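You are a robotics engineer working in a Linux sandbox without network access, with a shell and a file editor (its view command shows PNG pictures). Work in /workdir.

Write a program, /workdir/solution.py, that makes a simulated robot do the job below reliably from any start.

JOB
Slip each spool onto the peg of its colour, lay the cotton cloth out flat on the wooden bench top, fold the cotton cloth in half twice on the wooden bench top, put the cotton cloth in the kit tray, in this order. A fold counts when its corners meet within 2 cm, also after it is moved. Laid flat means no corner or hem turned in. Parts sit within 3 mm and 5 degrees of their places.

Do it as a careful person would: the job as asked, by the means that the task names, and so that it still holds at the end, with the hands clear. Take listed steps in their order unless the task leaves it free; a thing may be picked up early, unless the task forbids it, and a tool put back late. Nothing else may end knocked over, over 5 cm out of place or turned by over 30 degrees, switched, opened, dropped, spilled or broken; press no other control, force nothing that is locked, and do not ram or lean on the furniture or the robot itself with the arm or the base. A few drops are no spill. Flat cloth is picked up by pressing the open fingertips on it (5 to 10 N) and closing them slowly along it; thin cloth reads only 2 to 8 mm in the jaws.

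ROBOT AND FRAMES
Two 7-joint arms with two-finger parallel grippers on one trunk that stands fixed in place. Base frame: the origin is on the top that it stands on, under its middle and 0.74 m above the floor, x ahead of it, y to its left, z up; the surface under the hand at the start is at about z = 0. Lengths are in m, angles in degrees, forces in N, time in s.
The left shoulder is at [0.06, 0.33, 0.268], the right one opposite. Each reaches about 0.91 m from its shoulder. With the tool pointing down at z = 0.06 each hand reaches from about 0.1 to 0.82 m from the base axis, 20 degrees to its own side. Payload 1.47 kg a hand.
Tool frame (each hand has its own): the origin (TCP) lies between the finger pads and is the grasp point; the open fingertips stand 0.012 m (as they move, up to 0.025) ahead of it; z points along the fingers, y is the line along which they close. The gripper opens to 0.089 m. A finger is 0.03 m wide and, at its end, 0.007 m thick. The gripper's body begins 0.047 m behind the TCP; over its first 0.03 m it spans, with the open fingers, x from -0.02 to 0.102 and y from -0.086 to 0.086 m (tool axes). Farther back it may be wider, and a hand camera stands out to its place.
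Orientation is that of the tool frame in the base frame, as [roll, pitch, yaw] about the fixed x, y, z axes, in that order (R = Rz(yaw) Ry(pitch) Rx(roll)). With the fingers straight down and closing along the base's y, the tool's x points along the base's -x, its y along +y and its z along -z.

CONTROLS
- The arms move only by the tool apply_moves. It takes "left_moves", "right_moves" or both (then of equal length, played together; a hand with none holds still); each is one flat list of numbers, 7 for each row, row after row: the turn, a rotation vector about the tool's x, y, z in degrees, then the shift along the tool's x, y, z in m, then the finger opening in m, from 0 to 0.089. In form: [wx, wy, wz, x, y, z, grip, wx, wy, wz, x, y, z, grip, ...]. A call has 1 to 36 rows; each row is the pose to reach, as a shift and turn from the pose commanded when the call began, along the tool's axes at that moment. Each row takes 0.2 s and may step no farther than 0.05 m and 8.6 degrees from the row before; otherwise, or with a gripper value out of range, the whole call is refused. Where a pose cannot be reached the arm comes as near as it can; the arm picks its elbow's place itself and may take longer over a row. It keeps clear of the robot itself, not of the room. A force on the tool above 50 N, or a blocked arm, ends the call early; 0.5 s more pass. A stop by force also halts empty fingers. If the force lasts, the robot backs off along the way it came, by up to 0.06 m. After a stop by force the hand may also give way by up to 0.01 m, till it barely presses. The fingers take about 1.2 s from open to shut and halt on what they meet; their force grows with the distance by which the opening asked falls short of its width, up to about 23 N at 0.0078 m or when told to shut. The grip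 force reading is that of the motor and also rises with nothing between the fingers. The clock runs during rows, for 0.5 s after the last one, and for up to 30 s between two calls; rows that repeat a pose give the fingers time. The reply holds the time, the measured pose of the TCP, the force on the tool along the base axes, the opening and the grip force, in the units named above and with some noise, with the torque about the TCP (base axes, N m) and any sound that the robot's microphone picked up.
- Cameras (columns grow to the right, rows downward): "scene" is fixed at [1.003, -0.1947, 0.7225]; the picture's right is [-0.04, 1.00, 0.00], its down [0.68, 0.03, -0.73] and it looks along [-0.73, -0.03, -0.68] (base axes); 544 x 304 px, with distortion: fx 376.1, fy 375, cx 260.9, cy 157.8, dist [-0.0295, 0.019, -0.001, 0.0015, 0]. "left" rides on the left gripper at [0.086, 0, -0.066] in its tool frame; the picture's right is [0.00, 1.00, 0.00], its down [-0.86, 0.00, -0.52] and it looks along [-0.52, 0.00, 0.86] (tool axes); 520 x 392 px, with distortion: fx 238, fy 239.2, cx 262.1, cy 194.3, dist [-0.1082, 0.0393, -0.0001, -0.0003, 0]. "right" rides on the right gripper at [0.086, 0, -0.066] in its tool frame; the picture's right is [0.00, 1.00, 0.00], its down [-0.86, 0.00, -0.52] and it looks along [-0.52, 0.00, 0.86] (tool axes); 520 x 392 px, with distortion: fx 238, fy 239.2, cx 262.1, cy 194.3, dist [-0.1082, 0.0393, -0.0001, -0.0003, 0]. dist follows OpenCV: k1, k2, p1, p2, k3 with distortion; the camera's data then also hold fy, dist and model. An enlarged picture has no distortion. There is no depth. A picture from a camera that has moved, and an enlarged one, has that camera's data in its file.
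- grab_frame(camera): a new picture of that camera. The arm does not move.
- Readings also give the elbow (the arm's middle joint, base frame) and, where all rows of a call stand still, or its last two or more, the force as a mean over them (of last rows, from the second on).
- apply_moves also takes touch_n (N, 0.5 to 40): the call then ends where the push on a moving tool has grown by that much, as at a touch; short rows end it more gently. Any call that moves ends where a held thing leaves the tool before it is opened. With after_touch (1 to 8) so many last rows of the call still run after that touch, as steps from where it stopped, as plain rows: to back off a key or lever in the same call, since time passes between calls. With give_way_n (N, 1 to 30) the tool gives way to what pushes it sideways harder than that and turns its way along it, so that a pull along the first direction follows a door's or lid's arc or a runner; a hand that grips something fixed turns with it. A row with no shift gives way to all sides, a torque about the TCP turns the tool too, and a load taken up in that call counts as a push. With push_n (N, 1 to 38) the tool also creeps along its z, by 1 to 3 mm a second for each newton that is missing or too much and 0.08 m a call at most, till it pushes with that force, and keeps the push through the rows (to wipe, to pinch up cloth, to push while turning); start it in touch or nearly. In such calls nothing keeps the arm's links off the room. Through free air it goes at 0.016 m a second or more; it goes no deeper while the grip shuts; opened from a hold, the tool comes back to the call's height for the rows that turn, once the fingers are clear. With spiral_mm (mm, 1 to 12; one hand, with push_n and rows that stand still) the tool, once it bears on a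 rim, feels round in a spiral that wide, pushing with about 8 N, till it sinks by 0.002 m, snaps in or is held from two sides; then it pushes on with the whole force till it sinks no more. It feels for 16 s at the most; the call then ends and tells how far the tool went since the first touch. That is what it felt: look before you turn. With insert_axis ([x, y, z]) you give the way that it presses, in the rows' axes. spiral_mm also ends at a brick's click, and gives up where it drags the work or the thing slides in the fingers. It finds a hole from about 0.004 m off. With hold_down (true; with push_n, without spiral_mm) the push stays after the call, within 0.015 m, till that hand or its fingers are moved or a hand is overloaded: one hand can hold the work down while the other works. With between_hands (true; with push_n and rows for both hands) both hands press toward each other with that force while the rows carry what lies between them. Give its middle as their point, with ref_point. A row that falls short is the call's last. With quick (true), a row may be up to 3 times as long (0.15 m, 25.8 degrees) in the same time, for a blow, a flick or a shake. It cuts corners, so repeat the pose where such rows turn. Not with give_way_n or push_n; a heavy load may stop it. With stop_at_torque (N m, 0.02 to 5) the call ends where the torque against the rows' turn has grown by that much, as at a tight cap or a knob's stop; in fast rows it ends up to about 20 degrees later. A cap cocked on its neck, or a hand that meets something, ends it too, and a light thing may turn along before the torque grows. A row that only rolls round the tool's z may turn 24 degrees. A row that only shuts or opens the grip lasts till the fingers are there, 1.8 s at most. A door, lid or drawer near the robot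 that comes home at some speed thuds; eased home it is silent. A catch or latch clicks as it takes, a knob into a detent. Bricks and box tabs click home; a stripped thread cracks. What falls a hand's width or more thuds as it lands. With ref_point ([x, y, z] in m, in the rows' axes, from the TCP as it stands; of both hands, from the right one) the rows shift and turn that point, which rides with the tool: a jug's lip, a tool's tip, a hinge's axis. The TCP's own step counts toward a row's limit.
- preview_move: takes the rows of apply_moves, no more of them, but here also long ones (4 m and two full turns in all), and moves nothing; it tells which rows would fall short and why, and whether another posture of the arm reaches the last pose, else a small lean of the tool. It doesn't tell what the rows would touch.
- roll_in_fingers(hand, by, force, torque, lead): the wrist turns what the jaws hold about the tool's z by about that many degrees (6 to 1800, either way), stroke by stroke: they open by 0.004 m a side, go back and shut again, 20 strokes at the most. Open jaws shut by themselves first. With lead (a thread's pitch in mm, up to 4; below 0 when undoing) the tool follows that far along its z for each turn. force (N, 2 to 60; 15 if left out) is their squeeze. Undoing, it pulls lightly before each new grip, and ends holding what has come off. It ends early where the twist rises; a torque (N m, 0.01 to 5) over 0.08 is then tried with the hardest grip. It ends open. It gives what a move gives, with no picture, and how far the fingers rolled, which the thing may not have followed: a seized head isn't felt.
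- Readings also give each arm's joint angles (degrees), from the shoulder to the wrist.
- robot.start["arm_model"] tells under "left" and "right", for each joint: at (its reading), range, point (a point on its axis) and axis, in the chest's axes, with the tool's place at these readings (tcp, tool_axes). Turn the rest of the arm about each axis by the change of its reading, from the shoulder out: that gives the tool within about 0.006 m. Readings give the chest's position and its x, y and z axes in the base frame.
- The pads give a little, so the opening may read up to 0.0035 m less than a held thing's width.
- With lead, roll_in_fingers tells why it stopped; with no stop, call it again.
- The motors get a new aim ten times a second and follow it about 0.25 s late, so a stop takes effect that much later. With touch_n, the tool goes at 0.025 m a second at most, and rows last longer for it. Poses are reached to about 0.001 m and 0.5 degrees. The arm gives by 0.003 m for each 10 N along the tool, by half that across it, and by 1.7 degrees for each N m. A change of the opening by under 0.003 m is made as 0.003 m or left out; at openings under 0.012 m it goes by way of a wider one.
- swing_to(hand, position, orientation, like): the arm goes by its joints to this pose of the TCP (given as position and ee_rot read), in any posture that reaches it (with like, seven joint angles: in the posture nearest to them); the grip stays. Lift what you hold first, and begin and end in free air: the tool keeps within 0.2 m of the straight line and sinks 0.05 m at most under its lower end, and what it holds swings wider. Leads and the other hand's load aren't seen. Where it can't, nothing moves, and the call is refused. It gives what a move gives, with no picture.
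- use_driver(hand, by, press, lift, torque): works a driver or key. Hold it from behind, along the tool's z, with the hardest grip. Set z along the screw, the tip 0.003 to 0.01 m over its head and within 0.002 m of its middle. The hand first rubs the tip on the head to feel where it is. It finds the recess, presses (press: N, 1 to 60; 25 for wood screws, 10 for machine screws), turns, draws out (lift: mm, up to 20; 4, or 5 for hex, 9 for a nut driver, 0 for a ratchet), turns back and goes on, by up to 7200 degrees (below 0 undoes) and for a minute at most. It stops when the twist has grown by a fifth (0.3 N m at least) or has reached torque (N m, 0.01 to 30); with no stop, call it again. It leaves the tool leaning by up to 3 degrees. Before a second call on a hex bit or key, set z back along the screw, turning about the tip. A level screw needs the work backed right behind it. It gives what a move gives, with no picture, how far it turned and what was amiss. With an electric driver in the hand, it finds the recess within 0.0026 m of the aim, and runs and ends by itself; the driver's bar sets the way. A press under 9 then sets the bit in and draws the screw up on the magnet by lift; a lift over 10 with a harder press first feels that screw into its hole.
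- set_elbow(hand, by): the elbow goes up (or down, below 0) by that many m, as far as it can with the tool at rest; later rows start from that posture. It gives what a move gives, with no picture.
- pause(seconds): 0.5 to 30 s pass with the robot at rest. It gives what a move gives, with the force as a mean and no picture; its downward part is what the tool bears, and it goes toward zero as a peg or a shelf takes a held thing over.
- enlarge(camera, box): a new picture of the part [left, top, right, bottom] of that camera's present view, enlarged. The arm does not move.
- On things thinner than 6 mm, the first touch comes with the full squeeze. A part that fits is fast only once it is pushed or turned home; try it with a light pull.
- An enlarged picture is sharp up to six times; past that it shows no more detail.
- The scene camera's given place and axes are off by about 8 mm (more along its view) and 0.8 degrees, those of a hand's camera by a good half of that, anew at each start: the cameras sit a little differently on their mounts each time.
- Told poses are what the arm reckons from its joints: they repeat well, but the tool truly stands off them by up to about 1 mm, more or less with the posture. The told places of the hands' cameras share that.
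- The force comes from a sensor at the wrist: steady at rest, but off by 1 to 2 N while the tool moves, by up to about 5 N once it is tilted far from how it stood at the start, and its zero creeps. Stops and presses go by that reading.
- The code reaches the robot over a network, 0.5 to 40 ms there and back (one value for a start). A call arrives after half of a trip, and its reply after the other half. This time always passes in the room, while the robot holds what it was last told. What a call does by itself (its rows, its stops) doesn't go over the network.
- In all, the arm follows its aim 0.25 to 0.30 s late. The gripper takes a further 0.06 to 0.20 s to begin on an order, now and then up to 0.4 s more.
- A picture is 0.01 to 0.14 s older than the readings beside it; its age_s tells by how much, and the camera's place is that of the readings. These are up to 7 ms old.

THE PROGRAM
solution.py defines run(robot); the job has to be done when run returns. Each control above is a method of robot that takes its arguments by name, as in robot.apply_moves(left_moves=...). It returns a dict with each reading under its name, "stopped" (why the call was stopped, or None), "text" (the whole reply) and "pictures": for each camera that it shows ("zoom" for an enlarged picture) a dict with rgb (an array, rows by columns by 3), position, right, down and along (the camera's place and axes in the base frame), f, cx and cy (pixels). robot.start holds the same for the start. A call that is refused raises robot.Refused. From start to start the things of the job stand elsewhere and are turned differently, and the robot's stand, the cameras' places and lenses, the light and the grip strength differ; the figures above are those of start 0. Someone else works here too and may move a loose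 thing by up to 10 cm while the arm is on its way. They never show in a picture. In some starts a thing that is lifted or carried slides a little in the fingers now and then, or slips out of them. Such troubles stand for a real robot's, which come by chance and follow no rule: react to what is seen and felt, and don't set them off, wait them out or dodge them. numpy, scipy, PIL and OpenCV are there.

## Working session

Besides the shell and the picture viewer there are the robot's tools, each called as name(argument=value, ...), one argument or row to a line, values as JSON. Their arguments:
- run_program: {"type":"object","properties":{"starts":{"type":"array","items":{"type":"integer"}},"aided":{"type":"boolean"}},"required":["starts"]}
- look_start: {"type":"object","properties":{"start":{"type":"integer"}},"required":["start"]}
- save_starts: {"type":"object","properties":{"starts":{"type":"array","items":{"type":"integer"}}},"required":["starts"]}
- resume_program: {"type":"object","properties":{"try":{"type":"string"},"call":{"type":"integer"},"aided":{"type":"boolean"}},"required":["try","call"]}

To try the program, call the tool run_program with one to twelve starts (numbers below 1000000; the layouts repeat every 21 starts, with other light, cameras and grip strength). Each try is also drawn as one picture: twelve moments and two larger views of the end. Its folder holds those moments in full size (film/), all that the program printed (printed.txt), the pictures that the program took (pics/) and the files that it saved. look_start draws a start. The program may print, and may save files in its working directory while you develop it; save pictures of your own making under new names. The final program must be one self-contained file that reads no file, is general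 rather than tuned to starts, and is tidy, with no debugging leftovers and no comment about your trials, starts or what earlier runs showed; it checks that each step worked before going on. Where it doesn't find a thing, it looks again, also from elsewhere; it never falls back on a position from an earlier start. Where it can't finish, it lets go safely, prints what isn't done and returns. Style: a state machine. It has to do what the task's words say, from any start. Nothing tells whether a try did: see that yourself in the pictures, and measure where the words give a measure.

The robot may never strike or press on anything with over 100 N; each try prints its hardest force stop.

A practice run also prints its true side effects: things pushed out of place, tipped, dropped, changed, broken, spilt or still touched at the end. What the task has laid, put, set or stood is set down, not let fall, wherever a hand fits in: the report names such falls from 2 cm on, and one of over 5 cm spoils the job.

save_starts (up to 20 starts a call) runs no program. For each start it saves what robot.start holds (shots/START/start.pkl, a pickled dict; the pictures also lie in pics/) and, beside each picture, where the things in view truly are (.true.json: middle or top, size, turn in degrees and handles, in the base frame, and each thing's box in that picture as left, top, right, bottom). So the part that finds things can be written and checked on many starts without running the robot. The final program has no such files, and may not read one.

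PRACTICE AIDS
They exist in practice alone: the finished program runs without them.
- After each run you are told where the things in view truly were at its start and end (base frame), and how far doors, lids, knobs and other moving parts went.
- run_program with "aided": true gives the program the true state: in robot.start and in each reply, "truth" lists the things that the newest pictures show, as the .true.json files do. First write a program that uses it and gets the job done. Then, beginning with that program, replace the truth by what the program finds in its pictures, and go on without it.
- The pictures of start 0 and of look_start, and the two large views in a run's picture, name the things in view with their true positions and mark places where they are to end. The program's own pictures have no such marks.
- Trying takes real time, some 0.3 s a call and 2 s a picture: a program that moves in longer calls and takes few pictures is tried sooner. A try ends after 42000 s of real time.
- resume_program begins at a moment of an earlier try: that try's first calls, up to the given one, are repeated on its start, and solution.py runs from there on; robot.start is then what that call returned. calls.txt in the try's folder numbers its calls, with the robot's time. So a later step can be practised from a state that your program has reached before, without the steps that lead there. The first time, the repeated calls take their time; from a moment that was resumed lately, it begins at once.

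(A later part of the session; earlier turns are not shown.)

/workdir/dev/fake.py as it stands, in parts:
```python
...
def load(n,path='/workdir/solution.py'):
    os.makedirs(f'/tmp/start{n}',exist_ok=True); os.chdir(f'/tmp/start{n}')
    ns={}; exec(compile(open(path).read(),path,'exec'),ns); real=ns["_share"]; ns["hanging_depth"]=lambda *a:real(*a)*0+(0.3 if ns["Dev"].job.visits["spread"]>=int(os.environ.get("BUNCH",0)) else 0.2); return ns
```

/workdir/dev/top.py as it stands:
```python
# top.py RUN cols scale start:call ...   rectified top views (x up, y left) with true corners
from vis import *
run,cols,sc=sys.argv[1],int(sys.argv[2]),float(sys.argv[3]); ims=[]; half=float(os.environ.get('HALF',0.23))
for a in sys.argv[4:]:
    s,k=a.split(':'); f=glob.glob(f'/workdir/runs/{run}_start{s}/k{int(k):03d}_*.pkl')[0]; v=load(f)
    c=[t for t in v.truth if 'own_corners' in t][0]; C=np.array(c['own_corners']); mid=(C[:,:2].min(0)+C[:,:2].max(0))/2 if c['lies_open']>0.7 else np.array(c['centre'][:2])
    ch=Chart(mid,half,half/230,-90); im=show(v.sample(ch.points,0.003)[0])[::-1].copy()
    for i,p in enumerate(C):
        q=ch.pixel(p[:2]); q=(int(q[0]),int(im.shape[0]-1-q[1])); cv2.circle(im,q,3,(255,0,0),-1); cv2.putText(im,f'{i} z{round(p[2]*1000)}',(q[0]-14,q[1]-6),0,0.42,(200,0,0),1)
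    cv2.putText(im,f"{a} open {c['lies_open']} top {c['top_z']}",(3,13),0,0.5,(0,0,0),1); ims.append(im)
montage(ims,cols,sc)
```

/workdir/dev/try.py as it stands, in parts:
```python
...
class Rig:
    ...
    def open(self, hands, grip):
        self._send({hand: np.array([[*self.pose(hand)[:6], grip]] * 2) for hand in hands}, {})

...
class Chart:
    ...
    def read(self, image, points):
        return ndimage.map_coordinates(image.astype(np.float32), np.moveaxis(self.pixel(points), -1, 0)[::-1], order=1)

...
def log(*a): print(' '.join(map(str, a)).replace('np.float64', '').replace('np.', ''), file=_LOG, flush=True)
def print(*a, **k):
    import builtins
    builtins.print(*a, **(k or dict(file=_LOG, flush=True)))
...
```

View /workdir/dev/v.png

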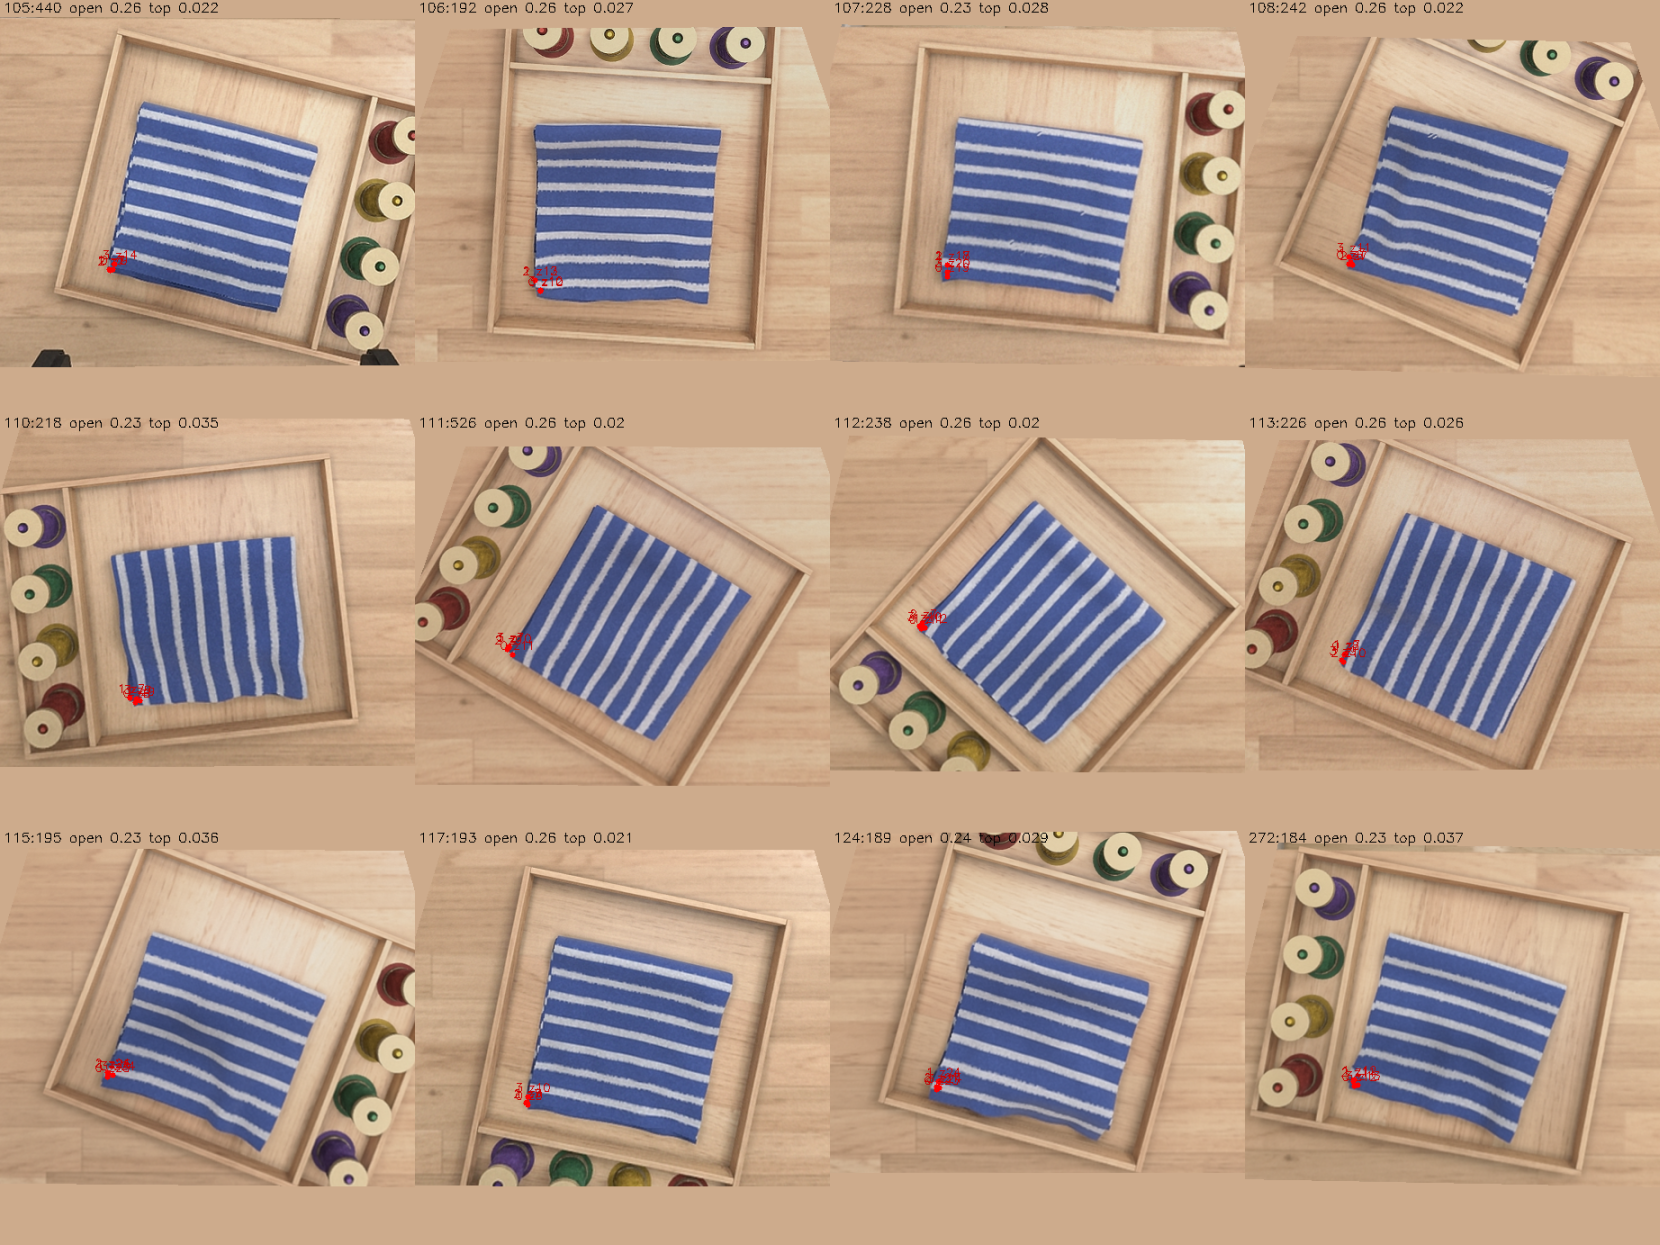

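```bash
cd /workdir; ls runs/041_start110 runs/041_start110/film runs/041_start110/pics 2>/dev/null | grep -v '^k' | tail -30; ls runs/041_start110/k21* runs/041_start110/k22*
```

```text
202_zoom.json
202_zoom.png
203_left.json
203_left.png
210_right.json
210_right.png
212_right.json
212_right.png
214_right.json
214_right.png
223_zoom.json
223_zoom.png
224_left.json
224_left.png
233_zoom.json
233_zoom.png
234_left.json
234_left.png
241_zoom.json
241_zoom.png
242_left.json
242_left.png
257_zoom.json
257_zoom.png
258_left.json
258_left.png
264_zoom.json
264_zoom.png
265_left.json
265_left.png
runs/041_start110/k218_inspect2_left.pkl
runs/041_start110/k219_inspect2_left.pkl
runs/041_start110/k225_inspect2_left.pkl
runs/041_start110/k226_inspect2_left.pkl
```

View /workdir/runs/041_start110/film.png

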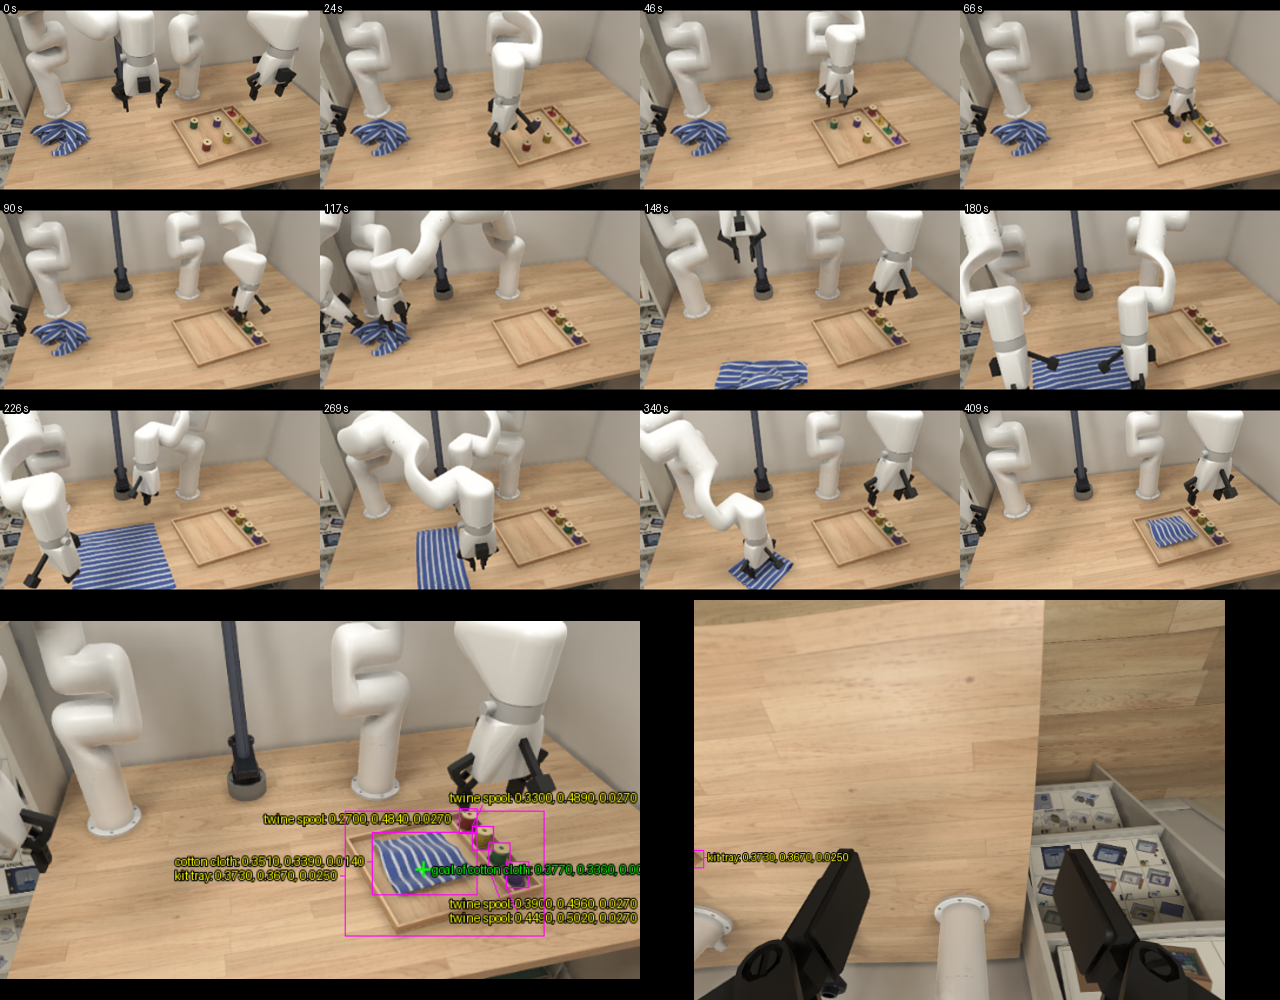

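```bash
cd /workdir; ls runs/041_start110/film; python3 - <<'E'
import cv2,glob,numpy as np,pickle
ims=[]
for s in (110,272,124,107,117,113):
    f=sorted(glob.glob(f'/workdir/runs/041_start{s}/film/*'))
    f=[x for x in f if x.endswith('.png') or x.endswith('.jpg')]
    im=cv2.imread(f[11]); print(f[11],im.shape)
    b,g,r=[im[...,k].astype(int) for k in range(3)]
    m=(b>r+40)&(b>g+25); m[:,:im.shape[1]//3]=0; m[:im.shape[0]//3]=0
    ys,xs=np.nonzero(m); cx,cy=int(np.median(xs)),int(np.median(ys)); h=im.shape[1]//8
    c=cv2.copyMakeBorder(im,h,h,h,h,0)[cy+h//4:cy+2*h-h//4,cx:cx+2*h]
    c=cv2.resize(c,(560,420),interpolation=cv2.INTER_CUBIC); cv2.putText(c,str(s),(5,20),0,0.7,(0,0,0),2); ims.append(c)
cv2.imwrite('dev/v.png',np.vstack([np.hstack(ims[:3]),np.hstack(ims[3:])]))
E
```

```text
00_0s.png
01_24s.png
02_46s.png
03_66s.png
04_90s.png
05_117s.png
06_148s.png
07_180s.png
08_226s.png
09_269s.png
10_340s.png
11_409s.png
/workdir/runs/041_start110/film/11_409s.png (400, 640, 3)
/workdir/runs/041_start272/film/11_357s.png (400, 640, 3)
/workdir/runs/041_start124/film/11_355s.png (400, 640, 3)
/workdir/runs/041_start107/film/11_443s.png (400, 640, 3)
/workdir/runs/041_start117/film/11_370s.png (400, 640, 3)
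/workdir/runs/041_start113/film/11_432s.png (400, 640, 3)
```

View /workdir/dev/v.png

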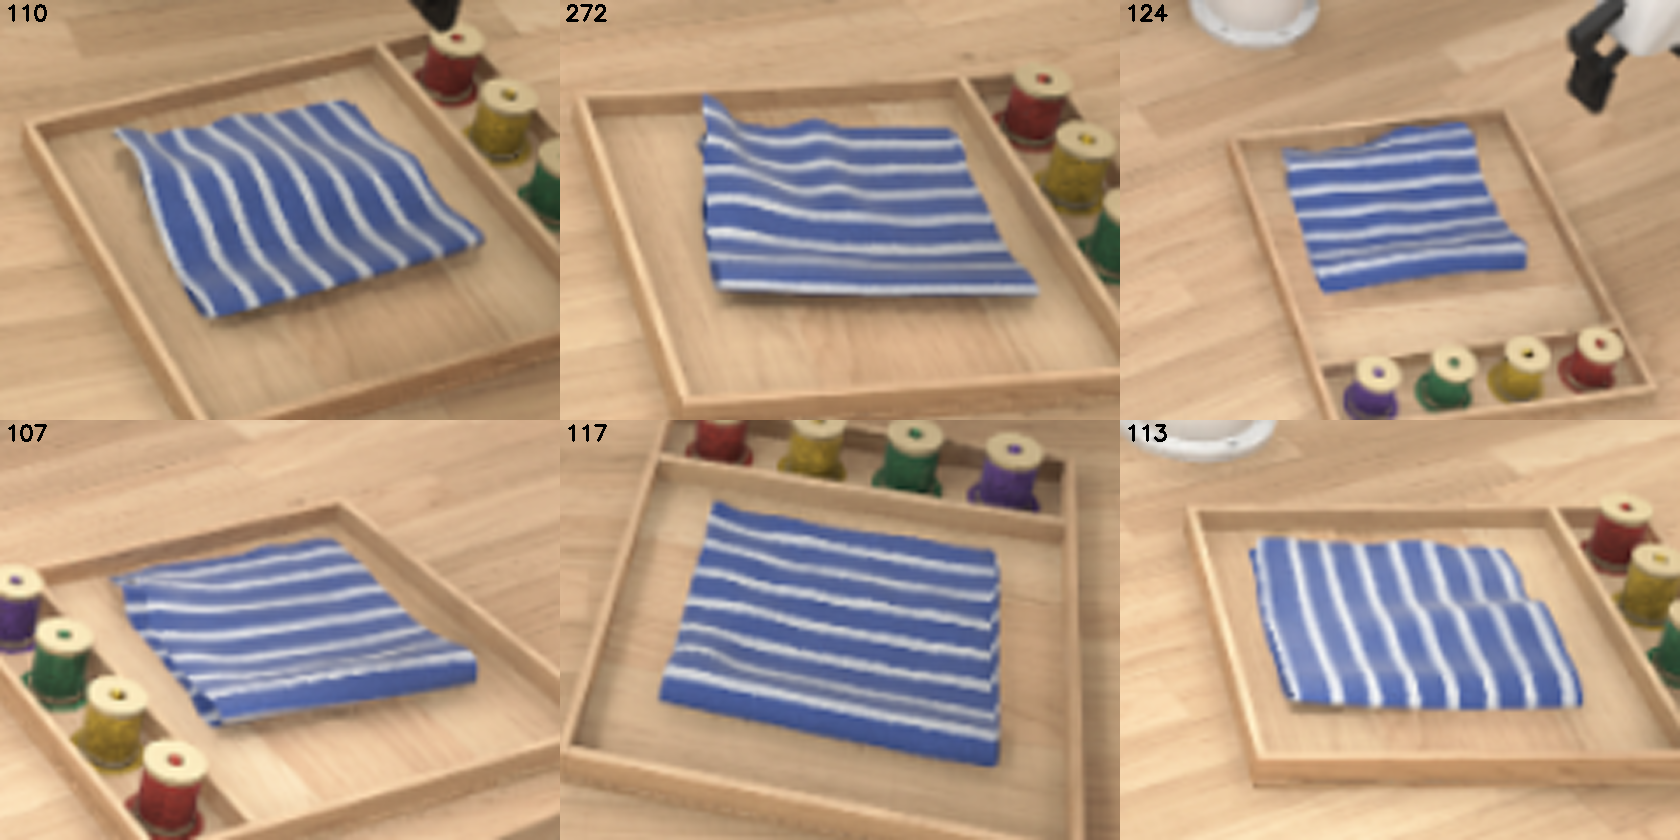

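```bash
cd /workdir; cat > dev/stows.py <<'E'
import sys,glob,re,numpy as np
for run in sys.argv[1:]:
  for d in sorted(glob.glob(f'/workdir/runs/{run}_start*')):
    L=open(d+'/log.txt').read().split('\n')
    for i,l in enumerate(L):
        if not l.startswith('STOW ('): continue
        bay,yaw,pose=eval(l[5:])
        j=max(k for k in range(i) if L[k].startswith('CLAMP (True')); c=eval(L[j][6:])
        pre=[x for x in L[:j] if x.startswith('TRUE inspect2')][-1]
        seen=next(x for x in L[i:] if x.startswith('SEEN')); true=next(x for x in L[i:] if x.startswith('TRUE inspect'))
        mv=[x for x in L[j:i] if x.startswith('  [')]
        F=[np.linalg.norm(eval(re.search(r'F=(\[.*?\])',x)[1])[:2]) for x in mv if '] t=' in x and ' l ' in x]
        o=[re.search(r'o=(\[.*?\])',x)[1].replace(' ','') for x in mv[-6:-4]]
        m=re.search(r"'corners', (\[\[.*?\]\])",seen)
        if not m: continue
        C=np.array(eval(m[1])); t=np.array([np.cos(np.radians(pose[0])),np.sin(np.radians(pose[0]))]); s=np.sort((C-bay)@t)
        top=lambda x:int(float(re.search(r'top (\S+)',x)[1])*1000)
        oc=np.array(eval(re.search(r'(\[\[.*?\]\])',pre)[1]))
        print(d.split('/')[-1].replace('start',''),'top',top(pre),'->',top(true),'ends',s.round().astype(int).tolist(),'len',round(s[2:].mean()-s[:2].mean()),'w',[int(w*1e4) for w,_ in c[2]],'F',np.round(F[:-1]).astype(int).tolist(),*o,'preC',(oc[:,0]-c[1]['left'][0]).tolist(), 'stop' if any('STOP' in x for x in mv) else '')
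E
python3 dev/stows.py 035 036 037 040 041
```

```text
035_27 top 15 -> 29 ends [-60, -49, 93, 117] len 160 w [32, 28] F [5, 8, 7] [-162,-13,-32] [119,9,23] preC [-6, -6, -9, -12] 
035_31 top 16 -> 21 ends [-75, -72, 103, 105] len 178 w [32, 32] F [9, 11, 14] [-158,-14,-44] [122,8,23] preC [-3, -8, -6, -12] 
035_34 top 14 -> 21 ends [-79, -76, 99, 102] len 178 w [32, 32] F [7, 10, 9] [-178,-29,-37] [102,15,19] preC [-4, -6, -4, -5] 
035_35 top 16 -> 21 ends [-75, -63, 101, 114] len 176 w [32, 32] F [8, 13, 14] [-129,9,-45] [127,8,40] preC [-4, -5, -6, -7] 
035_37 top 15 -> 38 ends [-61, -51, 98, 111] len 160 w [32, 32] F [9, 13, 13] [-160,-16,-44] [121,8,23] preC [-1, -4, -3, -10] 
035_39 top 16 -> 20 ends [-78, -69, 103, 107] len 179 w [32, 36] F [6, 9, 7] [-140,0,-46] [141,0,24] preC [-11, -16, -6, -7] 
035_40 top 17 -> 24 ends [-80, -69, 100, 109] len 179 w [32, 32] F [8, 12, 9] [-156,-13,-44] [125,6,23] preC [-2, -8, -5, -11] 
035_62 top 19 -> 24 ends [-76, -68, 102, 109] len 178 w [32, 32] F [9, 14, 14] [-150,-6,-34] [130,4,24] preC [-11, -8, -1, -21] 
036_42 top 14 -> 21 ends [-73, -72, 103, 107] len 178 w [31, 37] F [6, 9, 8] [-153,-10,-45] [127,5,24] preC [-6, -4, 2, -3] 
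036_43 top 14 -> 25 ends [-67, -53, 109, 116] len 173 w [32, 32] F [7, 9, 6] [-144,-3,-46] [136,1,24] preC [-3, -7, -8, -6] 
036_49 top 23 -> 21 ends [-71, -65, 109, 109] len 177 w [35, 35] F [7, 9, 8] [179,-31,-34] [99,16,18] preC [4, -6, -5, -5] 
036_50 top 16 -> 23 ends [-73, -56, 104, 116] len 175 w [32, 32] F [11, 13, 17] [-161,-13,-32] [118,9,23] preC [3, -4, -1, -6] 
036_54 top 17 -> 22 ends [-73, -71, 101, 107] len 177 w [36, 31] F [7, 10, 8] [-152,-10,-45] [128,5,24] preC [0, -3, 1, -5] 
037_64 top 16 -> 22 ends [-70, -69, 106, 111] len 178 w [32, 36] F [6, 10, 7] [-144,-4,-46] [136,1,24] preC [-3, -3, -1, -19] 
037_65 top 18 -> 21 ends [-78, -75, 100, 100] len 177 w [31, 31] F [4, 5, 6] [-145,-4,-46] [155,-13,48] preC [-6, -4, -1, -9] Traceback (most recent call last):
  File "/workdir/dev/stows.py", line 10, in <module>
    seen=next(x for x in L[i:] if x.startswith('SEEN')); true=next(x for x in L[i:] if x.startswith('TRUE inspect'))
StopIteration
```

```bash
cd /workdir; sed -i "s/seen=next(x for x in L\[i:\] if x.startswith('SEEN')); true=next(x for x in L\[i:\] if x.startswith('TRUE inspect'))/seen=next((x for x in L[i:] if x.startswith('SEEN')),''); true=next((x for x in L[i:] if x.startswith('TRUE inspect')),'')/" dev/stows.py; python3 dev/stows.py 037 040 041 | tail -n +3
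```

```text
037_67 top 16 -> 24 ends [-76, -65, 98, 110] len 175 w [33, 36] F [8, 12, 11] [-153,-10,-45] [127,6,24] preC [-2, -5, 4, 0] 
037_72 top 19 -> 24 ends [-76, -64, 100, 105] len 172 w [27, 27] F [10, 14, 9] [-124,10,-33] [132,5,40] preC [-11, -19, -1, -4] 
037_73 top 14 -> 21 ends [-70, -69, 105, 106] len 175 w [36, 32] F [7, 9, 8] [-161,-16,-44] [120,8,23] preC [4, 0, -1, -5] 
037_75 top 19 -> 31 ends [-64, -61, 100, 107] len 165 w [32, 32] F [7, 12, 13] [-150,-8,-46] [130,4,24] preC [-10, -2, 1, -20] 
037_78 top 18 -> 24 ends [-72, -70, 100, 104] len 173 w [37, 32] F [6, 8, 5] [-107,-17,-58] [123,-27,42] preC [1, 1, 3, -5] 
037_80 top 14 -> 21 ends [-74, -72, 100, 107] len 177 w [31, 31] F [6, 11, 10] [-138,1,-46] [142,-1,24] preC [0, -1, 2, -1] 
040_101 top 15 -> 33 ends [-74, -58, 96, 100] len 164 w [32, 32] F [5, 6, 3] [-138,1,-46] [142,-1,24] preC [1, 0, -2, -2] 
040_91 top 30 -> 37 ends [-68, -55, 97, 105] len 162 w [32, 32] F [4, 5, 2] [177,-31,-34] [97,16,18] preC [-2, -11, -3, -8] 
040_92 top 15 -> 33 ends [-60, -44, 109, 110] len 162 w [36, 32] F [4, 6, 3] [-162,-13,-32] [118,9,22] preC [0, -5, -4, -10] 
040_93 top 14 -> 32 ends [-62, -54, 94, 111] len 160 w [31, 36] F [4, 6, 3] [-117,18,-43] [138,1,40] preC [-6, -2, -2, -8] 
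040_94 top 14 -> 37 ends [-56, -45, 104, 110] len 157 w [31, 31] F [3, 4, 2] [-158,-14,-44] [122,8,23] preC [1, -3, -2, -7] 
040_96 top 21 -> 30 ends [-58, -57, 98, 107] len 160 w [32, 32] F [5, 7, 3] [-152,-10,-45] [129,5,24] preC [-2, -4, -1, -4] 
040_97 top 21 -> 37 ends [-53, -53, 104, 107] len 158 w [36, 32] F [5, 8, 5] [-176,-28,-37] [104,15,19] preC [-1, -4, 1, -4] 
041_105 top 17 -> 22 ends [-74, -69, 103, 107] len 176 w [36, 31] F [5, 8, 7] [-154,-11,-45] [126,5,23] preC [-1, -1, 0, -6] 
041_106 top 17 -> 27 ends [-77, -72, 98, 109] len 178 w [28, 32] F [6, 8, 5] [-144,-3,-46] [136,1,24] preC [4, -13, -12, -5] 
041_107 top 16 -> 28 ends [-63, -61, 101, 103] len 164 w [27, 32] F [3, 3, 3] [-145,-4,-46] [154,-13,48] preC [1, -12, -7, -6] 
041_108 top 17 -> 22 ends [-67, -65, 107, 110] len 174 w [37, 31] F [6, 11, 9] [-155,-12,-45] [125,6,23] preC [1, -3, 1, -5] stop
041_110 top 20 -> 35 ends [-54, -49, 101, 112] len 158 w [32, 32] F [9, 12, 12] [-133,4,-34] [147,-3,24] preC [1, -6, -4, -4] 
041_111 top 16 -> 20 ends [-76, -73, 101, 107] len 178 w [28, 33] F [7, 9, 9] [-170,-17,-30] [110,12,21] preC [-1, -3, -5, -12] 
041_112 top 14 -> 20 ends [-73, -71, 106, 106] len 178 w [37, 37] F [4, 6, 4] [177,-31,-34] [98,16,18] preC [-1, -2, -7, -5] 
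041_113 top 18 -> 26 ends [-72, -71, 100, 109] len 176 w [37, 31] F [8, 13, 10] [-163,-13,-32] [117,10,23] preC [-8, -16, -4, -8] 
041_115 top 14 -> 36 ends [-63, -59, 96, 109] len 163 w [32, 32] F [7, 8, 7] [-159,-15,-44] [121,8,23] preC [3, -2, -3, -3] 
041_115 top 16 -> 21 ends [-74, -71, 102, 105] len 176 w [28, 32] F [8, 8, 9] [-159,-15,-43] [121,8,23] preC [0, 0, -3, -13] 
041_117 top 16 -> 21 ends [-70, -65, 108, 109] len 176 w [35, 35] F [7, 10, 8] [-152,-9,-45] [128,5,24] preC [2, -2, 2, -3] 
041_124 top 15 -> 29 ends [-51, -44, 113, 126] len 167 w [32, 28] F [7, 11, 10] [-156,-12,-45] [125,6,24] preC [3, -8, -6, -5] 
041_272 top 16 -> 37 ends [-68, -47, 94, 111] len 160 w [32, 32] F [7, 9, 9] [-151,-6,-34] [130,5,24] preC [0, -8, -8, -6] 
```

```bash
cd /workdir; python3 - <<'E'
import glob,re,cv2,numpy as np
out=[]
for d in sorted(glob.glob('runs/03[5-7]_*')+glob.glob('runs/04[01]_*')):
    L=open(d+'/log.txt').read().split('\n')
    for i,l in enumerate(L):
        if l.startswith('STOW ('):
            ts=[float(re.search(r't=(\S+)',x)[1]) for x in L[i-8:i] if '] t=' in x and ' l ' in x]
            for f in glob.glob(d+'/film/*'):
                t=int(f.split('_')[-1][:-5])
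                if len(ts)>=3 and ts[-3]-3<=t<=ts[-2]+1: print(f,round(t-ts[-3],1),round(ts[-2]-ts[-3],1))
E
python3 - <<'E'
import pickle
d=pickle.load(open('/workdir/runs/041_start110/k218_inspect2_left.pkl','rb'))
for t in d['truth']:
    if 'cloth' in t['name'] or 'tray' in t['name']: print(t)
E
```

```text
{'name': 'cotton cloth', 'centre': [0.351, 0.339, 0.014], 'corners': [[0.44, 0.253, 0.018], [0.421, 0.43, 0.025], [0.269, 0.412, 0.008], [0.283, 0.246, 0.021]], 'top_z': 0.035, 'own_corners': [[0.269, 0.412, 0.008], [0.274, 0.417, 0.007], [0.271, 0.407, 0.009], [0.273, 0.411, 0.009]], 'lies_open': 0.23}
{'name': 'kit tray', 'top': [0.377, 0.336, 0.006], 'size': [0.25, 0.247], 'yaw': 6.0}
{'name': 'kit tray', 'centre': [0.373, 0.367, 0.025], 'size': [0.262, 0.322, 0.05], 'yaw': 6.0, 'tilt': 0, 'foot_top_z': [0.0, 0.05]}
```

```bash
cd /workdir; python3 - <<'E'
import glob,re,numpy as np
for d in sorted(glob.glob('runs/041_*')):
    L=open(d+'/log.txt').read().split('\n')
    for i,l in enumerate(L):
        if l.startswith('STATE smooth'):
            a=[x for x in L[:i] if x.startswith('TRUE inspect')][-1]; b=next(x for x in L[i:] if x.startswith('TRUE inspect'))
            sa=[x for x in L[:i] if x.startswith('SEEN')][-1]; sb=next(x for x in L[i:] if x.startswith('SEEN'))
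            o=[]
            for x in (a,b):
                c=np.array(eval(re.search(r'(\[\[.*?\]\])',x)[1])); o.append(f"d02-d13 {np.linalg.norm(c[0,:2]-c[2,:2])-np.linalg.norm(c[1,:2]-c[3,:2]):4.0f} z{c[:,2].tolist()} top{re.search(r'top (\S+)',x)[1]}")
            j=next(k for k in range(i+1,len(L)) if L[k].startswith('STATE'))
            print(d[9:],*o,'| gaps',re.search(r"'gaps', (\[.*?\])",sa)[1],re.search(r"'gaps', (\[.*?\])",sb)[1],'pull',[re.search(r"'pull', (\d+)",x)[1] for x in L[i:j] if x.startswith('STROKE (True')], 'dt',round(float(L[j].split()[3])-float(l.split()[3])))
E
grep -n "def holds" -A8 src/c_kit.py; grep -n "def distance" -A10 src/c_kit.py; grep -E '^SEEN' runs/041_start112/log.txt | cut -c1-200 | sed -n 3,5p;  grep -E '^SEEN' runs/041_start115/log.txt | cut -c1-200 | sed -n 9,12p
```

```text
start105 d02-d13    9 z[4, 1, 1, 3] top0.006 d02-d13   10 z[4, 1, 1, 3] top0.006 | gaps [3, 3, 1, 0] [3, 2, 1, 1] pull ['0', '0', '0'] dt 35
start106 d02-d13   17 z[1, 9, 1, 1] top0.009 d02-d13   14 z[1, 9, 1, 1] top0.009 | gaps [2, 6, 2, 4] [0, 5, 1, 0] pull ['0', '4'] dt 19
start107 d02-d13   15 z[1, 5, 2, 1] top0.007 d02-d13   10 z[1, 4, 1, 1] top0.007 | gaps [4, 3, 1, 4] [3, 3, 1, 2] pull ['0', '5'] dt 21
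start108 d02-d13    9 z[1, 4, 1, 2] top0.006 d02-d13    7 z[1, 4, 1, 2] top0.006 | gaps [4, 3, 1, 2] [4, 3, 1, 2] pull ['0', '2'] dt 20
start110 d02-d13    8 z[1, 1, 1, 1] top0.006 d02-d13    7 z[1, 1, 1, 1] top0.005 | gaps [4, 5, 3, 1] [4, 4, 2, 2] pull ['0', '2'] dt 23
start111 d02-d13   12 z[1, 7, 2, 8] top0.008 d02-d13   10 z[1, 6, 2, 8] top0.008 | gaps [2, 4, 1, 1] [2, 4, 2, 2] pull ['0', '2'] dt 24
start112 d02-d13    4 z[1, 1, 1, 1] top0.009 d02-d13    4 z[1, 1, 1, 1] top0.009 | gaps [1, 3, 1, 3] [4, 5, 0, 3] pull ['0', '1'] dt 19
start112 d02-d13    1 z[1, 1, 8, 5] top0.008 d02-d13    1 z[1, 1, 7, 5] top0.007 | gaps [1, 3, 0, 1] [1, 3, 0, 1] pull ['0', '0'] dt 20
start113 d02-d13    7 z[2, 1, 1, 1] top0.005 d02-d13    7 z[2, 1, 1, 1] top0.005 | gaps [4, 5, 3, 1] [3, 5, 3, 1] pull ['0', '1'] dt 26
start115 d02-d13   13 z[1, 1, 1, 1] top0.005 d02-d13    8 z[1, 1, 1, 1] top0.005 | gaps [5, 5, 1, 4] [5, 5, 1, 3] pull ['0', '3'] dt 19
start115 d02-d13    8 z[4, 1, 1, 12] top0.012 d02-d13    6 z[4, 1, 1, 11] top0.011 | gaps [2, 5, 2, 2] [3, 3, 2, 2] pull ['0', '1'] dt 21
start117 d02-d13   13 z[1, 8, 1, 5] top0.008 d02-d13    9 z[1, 7, 1, 4] top0.007 | gaps [3, 3, 1, 2] [3, 4, 0, 1] pull ['0', '2'] dt 18
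start124 d02-d13   16 z[1, 5, 1, 1] top0.008 d02-d13   11 z[1, 4, 1, 1] top0.009 | gaps [2, 6, 2, 4] [3, 5, 1, 2] pull ['0', '3'] dt 20
start272 d02-d13   15 z[1, 10, 1, 1] top0.01 d02-d13    8 z[1, 10, 1, 1] top0.01 | gaps [5, 4, 0, 1] [4, 3, 0, 1] pull ['0', '5'] dt 19
91:    def holds(self, points):
92-        """Whether all of these points are in the large compartment."""
93-        return np.abs((points - self.bay) @ np.array([self.along, self.across]).T).max() < 0.13
94-
95-    def rim_balls(self):
96-        """The rim, as rows of place and radius."""
97-        corners = self.centre + np.array([[1, 1], [-1, 1], [-1, -1], [1, -1]]) * [0.128, 0.158] @ [self.along, self.across]
98-        rim = np.vstack([np.linspace(a, b, 30, endpoint=False) for a, b in zip(corners, np.roll(corners, 1, axis=0))])
99-        return [[*point, 0.014, 0.008] for point in rim]
86:    def distance(self, points):
87-        """How far these points are outside the tray."""
88-        local = np.abs((np.asarray(points) - self.centre) @ np.array([self.along, self.across]).T)
89-        return np.linalg.norm(np.maximum(local - [0.131, 0.161], 0), axis=-1)
90-
91-    def holds(self, points):
92-        """Whether all of these points are in the large compartment."""
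93-        return np.abs((points - self.bay) @ np.array([self.along, self.across]).T).max() < 0.13
94-
95-    def rim_balls(self):
96-        """The rim, as rows of place and radius."""
SEEN inspect0 area 0.983 cut 0 ('corners', [[606, -355], [602, -1], [250, -4], [252, -353]], 'sides', [353, 354, 352, 349], 'gaps', [1, 3, 1, 3]) -> smooth
SEEN inspect0 area 0.987 cut 0 ('corners', [[606, -356], [602, 0], [251, -4], [252, -353]], 'sides', [354, 356, 351, 349], 'gaps', [4, 5, 0, 3]) -> spread
SEEN inspect0 area 0.694 cut 0 ('corners', [[625, -371], [627, -18], [380, -17], [376, -367]], 'sides', [249, 354, 247, 350], 'gaps', [2, 2, 0, 4]) -> haul
SEEN inspect2 area 0.244 cut 0 ('corners', [[641, -168], [642, 6], [466, 9], [467, -169]], 'sides', [173, 174, 176, 178], 'gaps', [2, 0, 3, 1]) -> stow
SEEN inspect2 area 0.235 cut 0 ('corners', [[410, 183], [474, 358], [322, 404], [253, 243]], 'sides', [168, 186, 159, 176], 'gaps', [2, 4, 4, 3]) -> pat
SEEN inspect2 area 0.243 cut 0 ('corners', [[400, 188], [466, 360], [313, 421], [244, 253]], 'sides', [169, 184, 165, 182], 'gaps', [1, 2, 4, 2]) -> bring_out
SEEN inspect2 area 0.244 cut 0 ('corners', [[400, 188], [466, 359], [313, 421], [243, 253]], 'sides', [170, 184, 165, 182], 'gaps', [1, 3, 3, 2]) -> bring_out
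```

```bash
cd /workdir; grep -n -B7 -A6 '^TROUBLE' runs/041_start105/log.txt | cut -c1-250 | sed -e 's/ gf=[^ ]* j=/ j=/'
```

```text
114-  [101] t=156.8 l p=[0.351, -0.2423, 0.374] o=[90, 7, -16] F=[-0.5, -0.4, -0.4] w=0.0 j=[56, 20, 9, 74, -2, 69, -25] touch_n=1.2 STOP stopped in row 2 (left hand): the held thing left the tool; the commanded pose is now the measured one
115-  [102] t=159.2 l p=[0.3511, -0.1942, 0.374] o=[90, 7, -16] F=[-0.7, -0.3, -0.4] w=0.0 j=[53, 10, 9, 87, 0, 66, -29] touch_n=2.5 
116-HANG 0.0 span 338
117-TRUE hang call 103 [[307, -534, 1], [265, -532, 62], [361, -559, 336], [362, -546, 59]] open 0.09 top 0.366 spread [81, 340]
118-  [104] t=165.2 l p=[0.5402, -0.2041, 0.0319] o=[90, 22, 0] F=[-0.8, -1.6, -0.1] w=0.0 j=[52, 54, -1, 72, -25, 42, -21]  
119-  [104] t=165.2 r p=[0.5401, -0.5462, 0.032] o=[90, 22, 0] F=[-0.1, 0.3, 0.1] w=0.0021 j=[-30, 23, 8, 131, 40, 8, 27]  
120-LAY_BY failed (None, 0, [([286, -353], '#1:2.2'), ([338, -600], '#1:2.2')], 'IKl[287,-354,34][73,-15,0,125,0,65,0]')
121:TROUBLE the cloth slipped out of the fingers ['spread:1959', 'spread:1465', '<genexpr>:1465', 'g:2115', 'lay_by:1528', '_carry3:2151', '_carry2:2141', 'carry:1349'] IKl[287,-354,34][73,-15,0,125,0,65,0]
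122-TRUE trouble call 104 [[304, -538, 1], [274, -571, 5], [567, -565, 6], [358, -544, 1]] open 0.21 top 0.064 spread [54, 293]
123-spread: the cloth slipped out of the fingers
124-  [105] t=165.9 l p=[0.5401, -0.2041, 0.0355] o=[90, 22, 0] F=[-0.7, -1.3, 0.1] w=0.0 j=[52, 54, -1, 73, -25, 42, -21] touch_n=5 
125-  [105] t=165.9 r p=[0.5401, -0.5465, 0.036] o=[90, 22, 0] F=[0.3, -0.4, -0.2] w=0.0021 j=[-30, 22, 8, 131, 40, 9, 28] touch_n=5 
126-  [106] t=167.4 l p=[0.54, -0.204, 0.0365] o=[90, 22, 0] F=[-0.8, -1.7, -0.1] w=0.02 j=[52, 54, -1, 73, -25, 42, -21]  
127-  [106] t=167.4 r p=[0.5401, -0.5465, 0.036] o=[90, 22, 0] F=[0.2, -0.4, -0.3] w=0.02 j=[-30, 22, 8, 131, 40, 9, 28]  
--
181-  [136] t=219.0 r p=[0.3691, -0.5593, 0.0391] o=[95, 0, 0] F=[0.3, -0.1, -0.1] w=0.0 j=[-35, 6, -2, 146, 1, 28, 48]  
182-  [137] t=220.5 r p=[0.3691, -0.5546, 0.0538] o=[95, 0, 0] F=[0.0, 0.4, -0.2] w=0.0463 j=[-34, 3, -2, 147, 0, 30, 49]  
183-  [138] t=221.5 r p=[0.37, -0.5558, 0.0317] o=[94, 0, 0] F=[0.3, -0.1, 0.3] w=0.0463 j=[-34, 7, -2, 147, 1, 26, 49]  
184-  [139] t=224.8 r p=[0.3712, -0.5567, 0.0277] o=[94, 0, 0] F=[-1.2, 0.3, 8.4] w=0.0016 j=[-34, 8, -2, 146, 1, 26, 48] push_n=7 
185-  [140] t=225.7 r p=[0.3697, -0.5556, 0.0381] o=[94, 0, 0] F=[0.3, 0.1, -0.1] w=0.0016 j=[-34, 6, -2, 147, 1, 28, 49]  
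186-PINCH ({'left': ([435, -397], 95, [2.0, -24.0]), 'right': ([368, -559], 95, [-0.0, 0.0])}, [(0.0016, 20.8), (0.0016, 21.2)])
187-LAY_BY failed (None, 0, [([434, -389], 'fresh1:2.2'), ([368, -559], 'fresh1:2.2')], 'IKl[434,-391,35][67,-15,0,125,0,65,0]')
188:TROUBLE no safe path ['spread:1959', 'spread:1465', '<genexpr>:1465', 'g:2115', 'lay_by:1519', '_carry3:2151', '_carry2:2141', 'carry:1347', 'go:347', 'move:319'] IKl[434,-391,35][67,-15,0,125,0,65,0]
189-TRUE trouble call 140 [[366, -549, 1], [383, -586, 13], [518, -326, 1], [399, -507, 1]] open 0.23 top 0.061 spread [53, 293]
190-spread: no safe path
191-  [141] t=227.1 l p=[0.4339, -0.3898, 0.041] o=[95, 2, -24] F=[-1.1, -0.1, -0.7] w=0.0195 j=[60, 83, 3, 22, 9, 54, -30]  
192-  [141] t=227.1 r p=[0.3698, -0.5556, 0.0381] o=[94, 0, 0] F=[0.3, 0.0, 0.1] w=0.0195 j=[-34, 6, -2, 147, 1, 28, 49]  
193-  [142] t=228.1 l p=[0.4331, -0.3734, 0.0777] o=[95, 2, -24] F=[-1.1, 0.0, -0.4] w=0.0195 j=[56, 66, 8, 48, 6, 45, -30]  
194-  [143] t=228.8 r p=[0.3698, -0.5555, 0.0788] o=[94, 0, 0] F=[0.3, 0.1, -0.2] w=0.0195 j=[-34, -1, -2, 146, 0, 35, 49]  
--
227-  [165] t=271.1 l p=[0.3498, -0.2937, 0.375] o=[115, 12, -30] F=[-1.6, -1.4, -1.0] w=0.0016 j=[60, 18, 6, 82, 0, 48, 0] touch_n=1.2 STOP stopped in row 2 (left hand): the force on the tool changed by as much as was asked; the commanded po
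228-  [166] t=272.4 l p=[0.3494, -0.2826, 0.3756] o=[115, 12, -30] F=[-1.6, -2.3, -1.0] w=0.0016 j=[59, 16, 6, 85, 0, 47, -1] touch_n=2.5 STOP stopped in row 1 (left hand): the force on the tool changed by as much as was asked; the commanded 
229-HANG 0.234 span 244
230-TRUE hang call 167 [[317, -511, 85], [359, -558, 304], [380, -249, 260], [334, -300, 106]] open 0.13 top 0.361 spread [213, 326]
231-  [168] t=274.1 l p=[0.2848, -0.2481, 0.3645] o=[115, 1, -4] F=[-0.5, -0.3, -0.3] w=0.0 j=[65, 31, 6, 53, -4, 92, 5]  STOP stopped in row 7 (left hand): the held thing left the tool; the commanded pose is now the measured one
232-  [168] t=274.1 r p=[0.2846, -0.5024, 0.3655] o=[90, -8, 6] F=[0.5, -0.3, -0.6] w=0.0016 j=[-32, -28, -4, 119, -2, 99, 55]  STOP stopped in row 7 (left hand): the held thing left the tool; the commanded pose is now the measured one
233-LAY_BY failed (None, 0, [([439, -394], 'fresh1:2.8'), ([387, -558], 'fresh1:2.8')], 'IKl[438,-396,35][67,-15,0,125,0,65,0]')
234:TROUBLE stopped in row 7 (left hand): the held thing left the tool; the commanded pose is now the measured one ['spread:1959', 'spread:1465', '<genexpr>:1465', 'g:2115', 'lay_by:1528', '_carry3:2151', '_carry2:2141', 'carry:1347', 'go:349'] IKl[4
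235-TRUE trouble call 168 [[275, -607, 106], [284, -528, 299], [264, -583, 87], [256, -553, 1]] open 0.14 top 0.353 spread [91, 300]
236-spread: stopped in row 7 (left hand): the held thing left the tool; the commanded pose is now the measured one
237-  [169] t=277.6 l p=[0.4348, -0.248, 0.0808] o=[115, 8, -14] F=[-0.9, -0.5, -0.4] w=0.0 j=[53, 42, 5, 87, -5, 36, -6]  
238-  [169] t=277.6 r p=[0.4344, -0.5016, 0.0799] o=[90, -8, 6] F=[0.7, 0.2, 0.1] w=0.0016 j=[-26, 10, 1, 130, 2, 50, 63]  
239-  [170] t=280.1 l p=[0.4351, -0.2477, 0.0365] o=[115, 8, -13] F=[-0.3, -0.3, -0.2] w=0.0 j=[53, 46, 5, 87, -5, 31, -5] touch_n=5 
240-  [170] t=280.1 r p=[0.4348, -0.5018, 0.0363] o=[90, -8, 6] F=[0.3, -0.1, 2.4] w=0.0016 j=[-26, 15, 1, 132, 3, 43, 63] touch_n=5 
```

```bash
cd /workdir; python3 - <<'E'
import glob,re,numpy as np
for d in sorted(glob.glob('runs/041_*')):
    L=open(d+'/log.txt').read().split('\n')
    for i,l in enumerate(L):
        if l.startswith('DRAGGED'):
            k=L[i+1]; b=next(x for x in L[i:] if x.startswith('TRUE inspect'))
            ck=np.array(eval(re.search(r'(\[\[.*?\]\])',k)[1])); c=np.array(eval(re.search(r'(\[\[.*?\]\])',b)[1]))
            top=ck[:,2]>50; rear=eval(l[8:l.index(']')+1]); sh=float(l.split()[-1])
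            print(d[9:],'shift',sh,'true-rear',(ck[~top,0]-rear[0]).tolist(),'top-bottom',(c[top,:2].mean(0)-c[~top,:2].mean(0)).tolist(),'bottom',(c[~top]-[*rear,0]).tolist(),'top',(c[top]-[*rear,0]).tolist(),b.split('spread')[1])
E
cd dev; HALF=0.27 python3 top.py 041 5 0.55 111:73 111:92 111:111 111:130 111:148 111:167 111:198 111:216 111:235 111:254 111:273 111:291 111:336 111:367 111:398
```

```text
start105 shift -5.0 true-rear [-2, 2] top-bottom [-4.5, -1.0] bottom [[-3, -2, 3], [1, 2, 1]] top [[-4, -3, 4], [-7, 1, 8]]  [6, 11]
start106 shift 6.5 true-rear [-4, 4] top-bottom [9.0, -3.0] bottom [[-4, 4, 2], [4, 7, 1]] top [[11, 1, 3], [7, 4, 3]]  [5, 15]
start107 shift 14.7 true-rear [9, 16] top-bottom [5.5, 3.0] bottom [[9, -2, 1], [16, -3, 1]] top [[22, 0, 3], [14, 1, 3]]  [6, 13]
start108 shift 5.0 true-rear [2, 8] top-bottom [0.0, 4.0] bottom [[2, -5, 1], [8, -3, 1]] top [[8, -3, 3], [2, 3, 4]]  [6, 9]
start110 shift 3.0 true-rear [1, 4] top-bottom [-0.5, 1.0] bottom [[0, 6, 1], [4, 4, 1]] top [[-1, 6, 2], [4, 6, 4]]  [4, 5]
start111 shift 8.5 true-rear [0, 7] top-bottom [7.0, 2.5] bottom [[0, 4, 1], [6, 1, 1]] top [[7, 3, 2], [13, 7, 10]]  [7, 16]
start112 shift 8.6 true-rear [3, 4] top-bottom [4.0, -0.5] bottom [[3, 0, 2], [4, 2, 1]] top [[8, 4, 5], [7, -3, 2]]  [5, 8]
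start113 shift 5.1 true-rear [-2, 5] top-bottom [6.5, 1.0] bottom [[-3, 3, 1], [2, 4, 2]] top [[4, 6, 3], [8, 3, 5]]  [5, 12]
start115 shift 6.8 true-rear [5, 11] top-bottom [-1.5, 1.5] bottom [[5, -1, 3], [11, 2, 2]] top [[9, 0, 4], [4, 4, 4]]  [4, 8]
start115 shift 3.1 true-rear [2, 4] top-bottom [-1.5, 2.0] bottom [[1, 1, 2], [3, 3, 1]] top [[0, 5, 7], [1, 3, 3]]  [3, 7]
start117 shift 5.4 true-rear [1, 7] top-bottom [-1.0, 0.5] bottom [[1, 0, 1], [7, -1, 1]] top [[5, -2, 1], [1, 2, 6]]  [4, 8]
start124 shift 7.0 true-rear [-1, 8] top-bottom [5.0, 1.5] bottom [[-1, -2, 2], [8, 2, 1]] top [[11, 0, 3], [6, 3, 3]]  [4, 12]
start272 shift 5.1 true-rear [-1, 5] top-bottom [4.5, -1.5] bottom [[-1, 0, 2], [5, 2, 1]] top [[8, -2, 3], [5, 1, 3]]  [4, 9]
```

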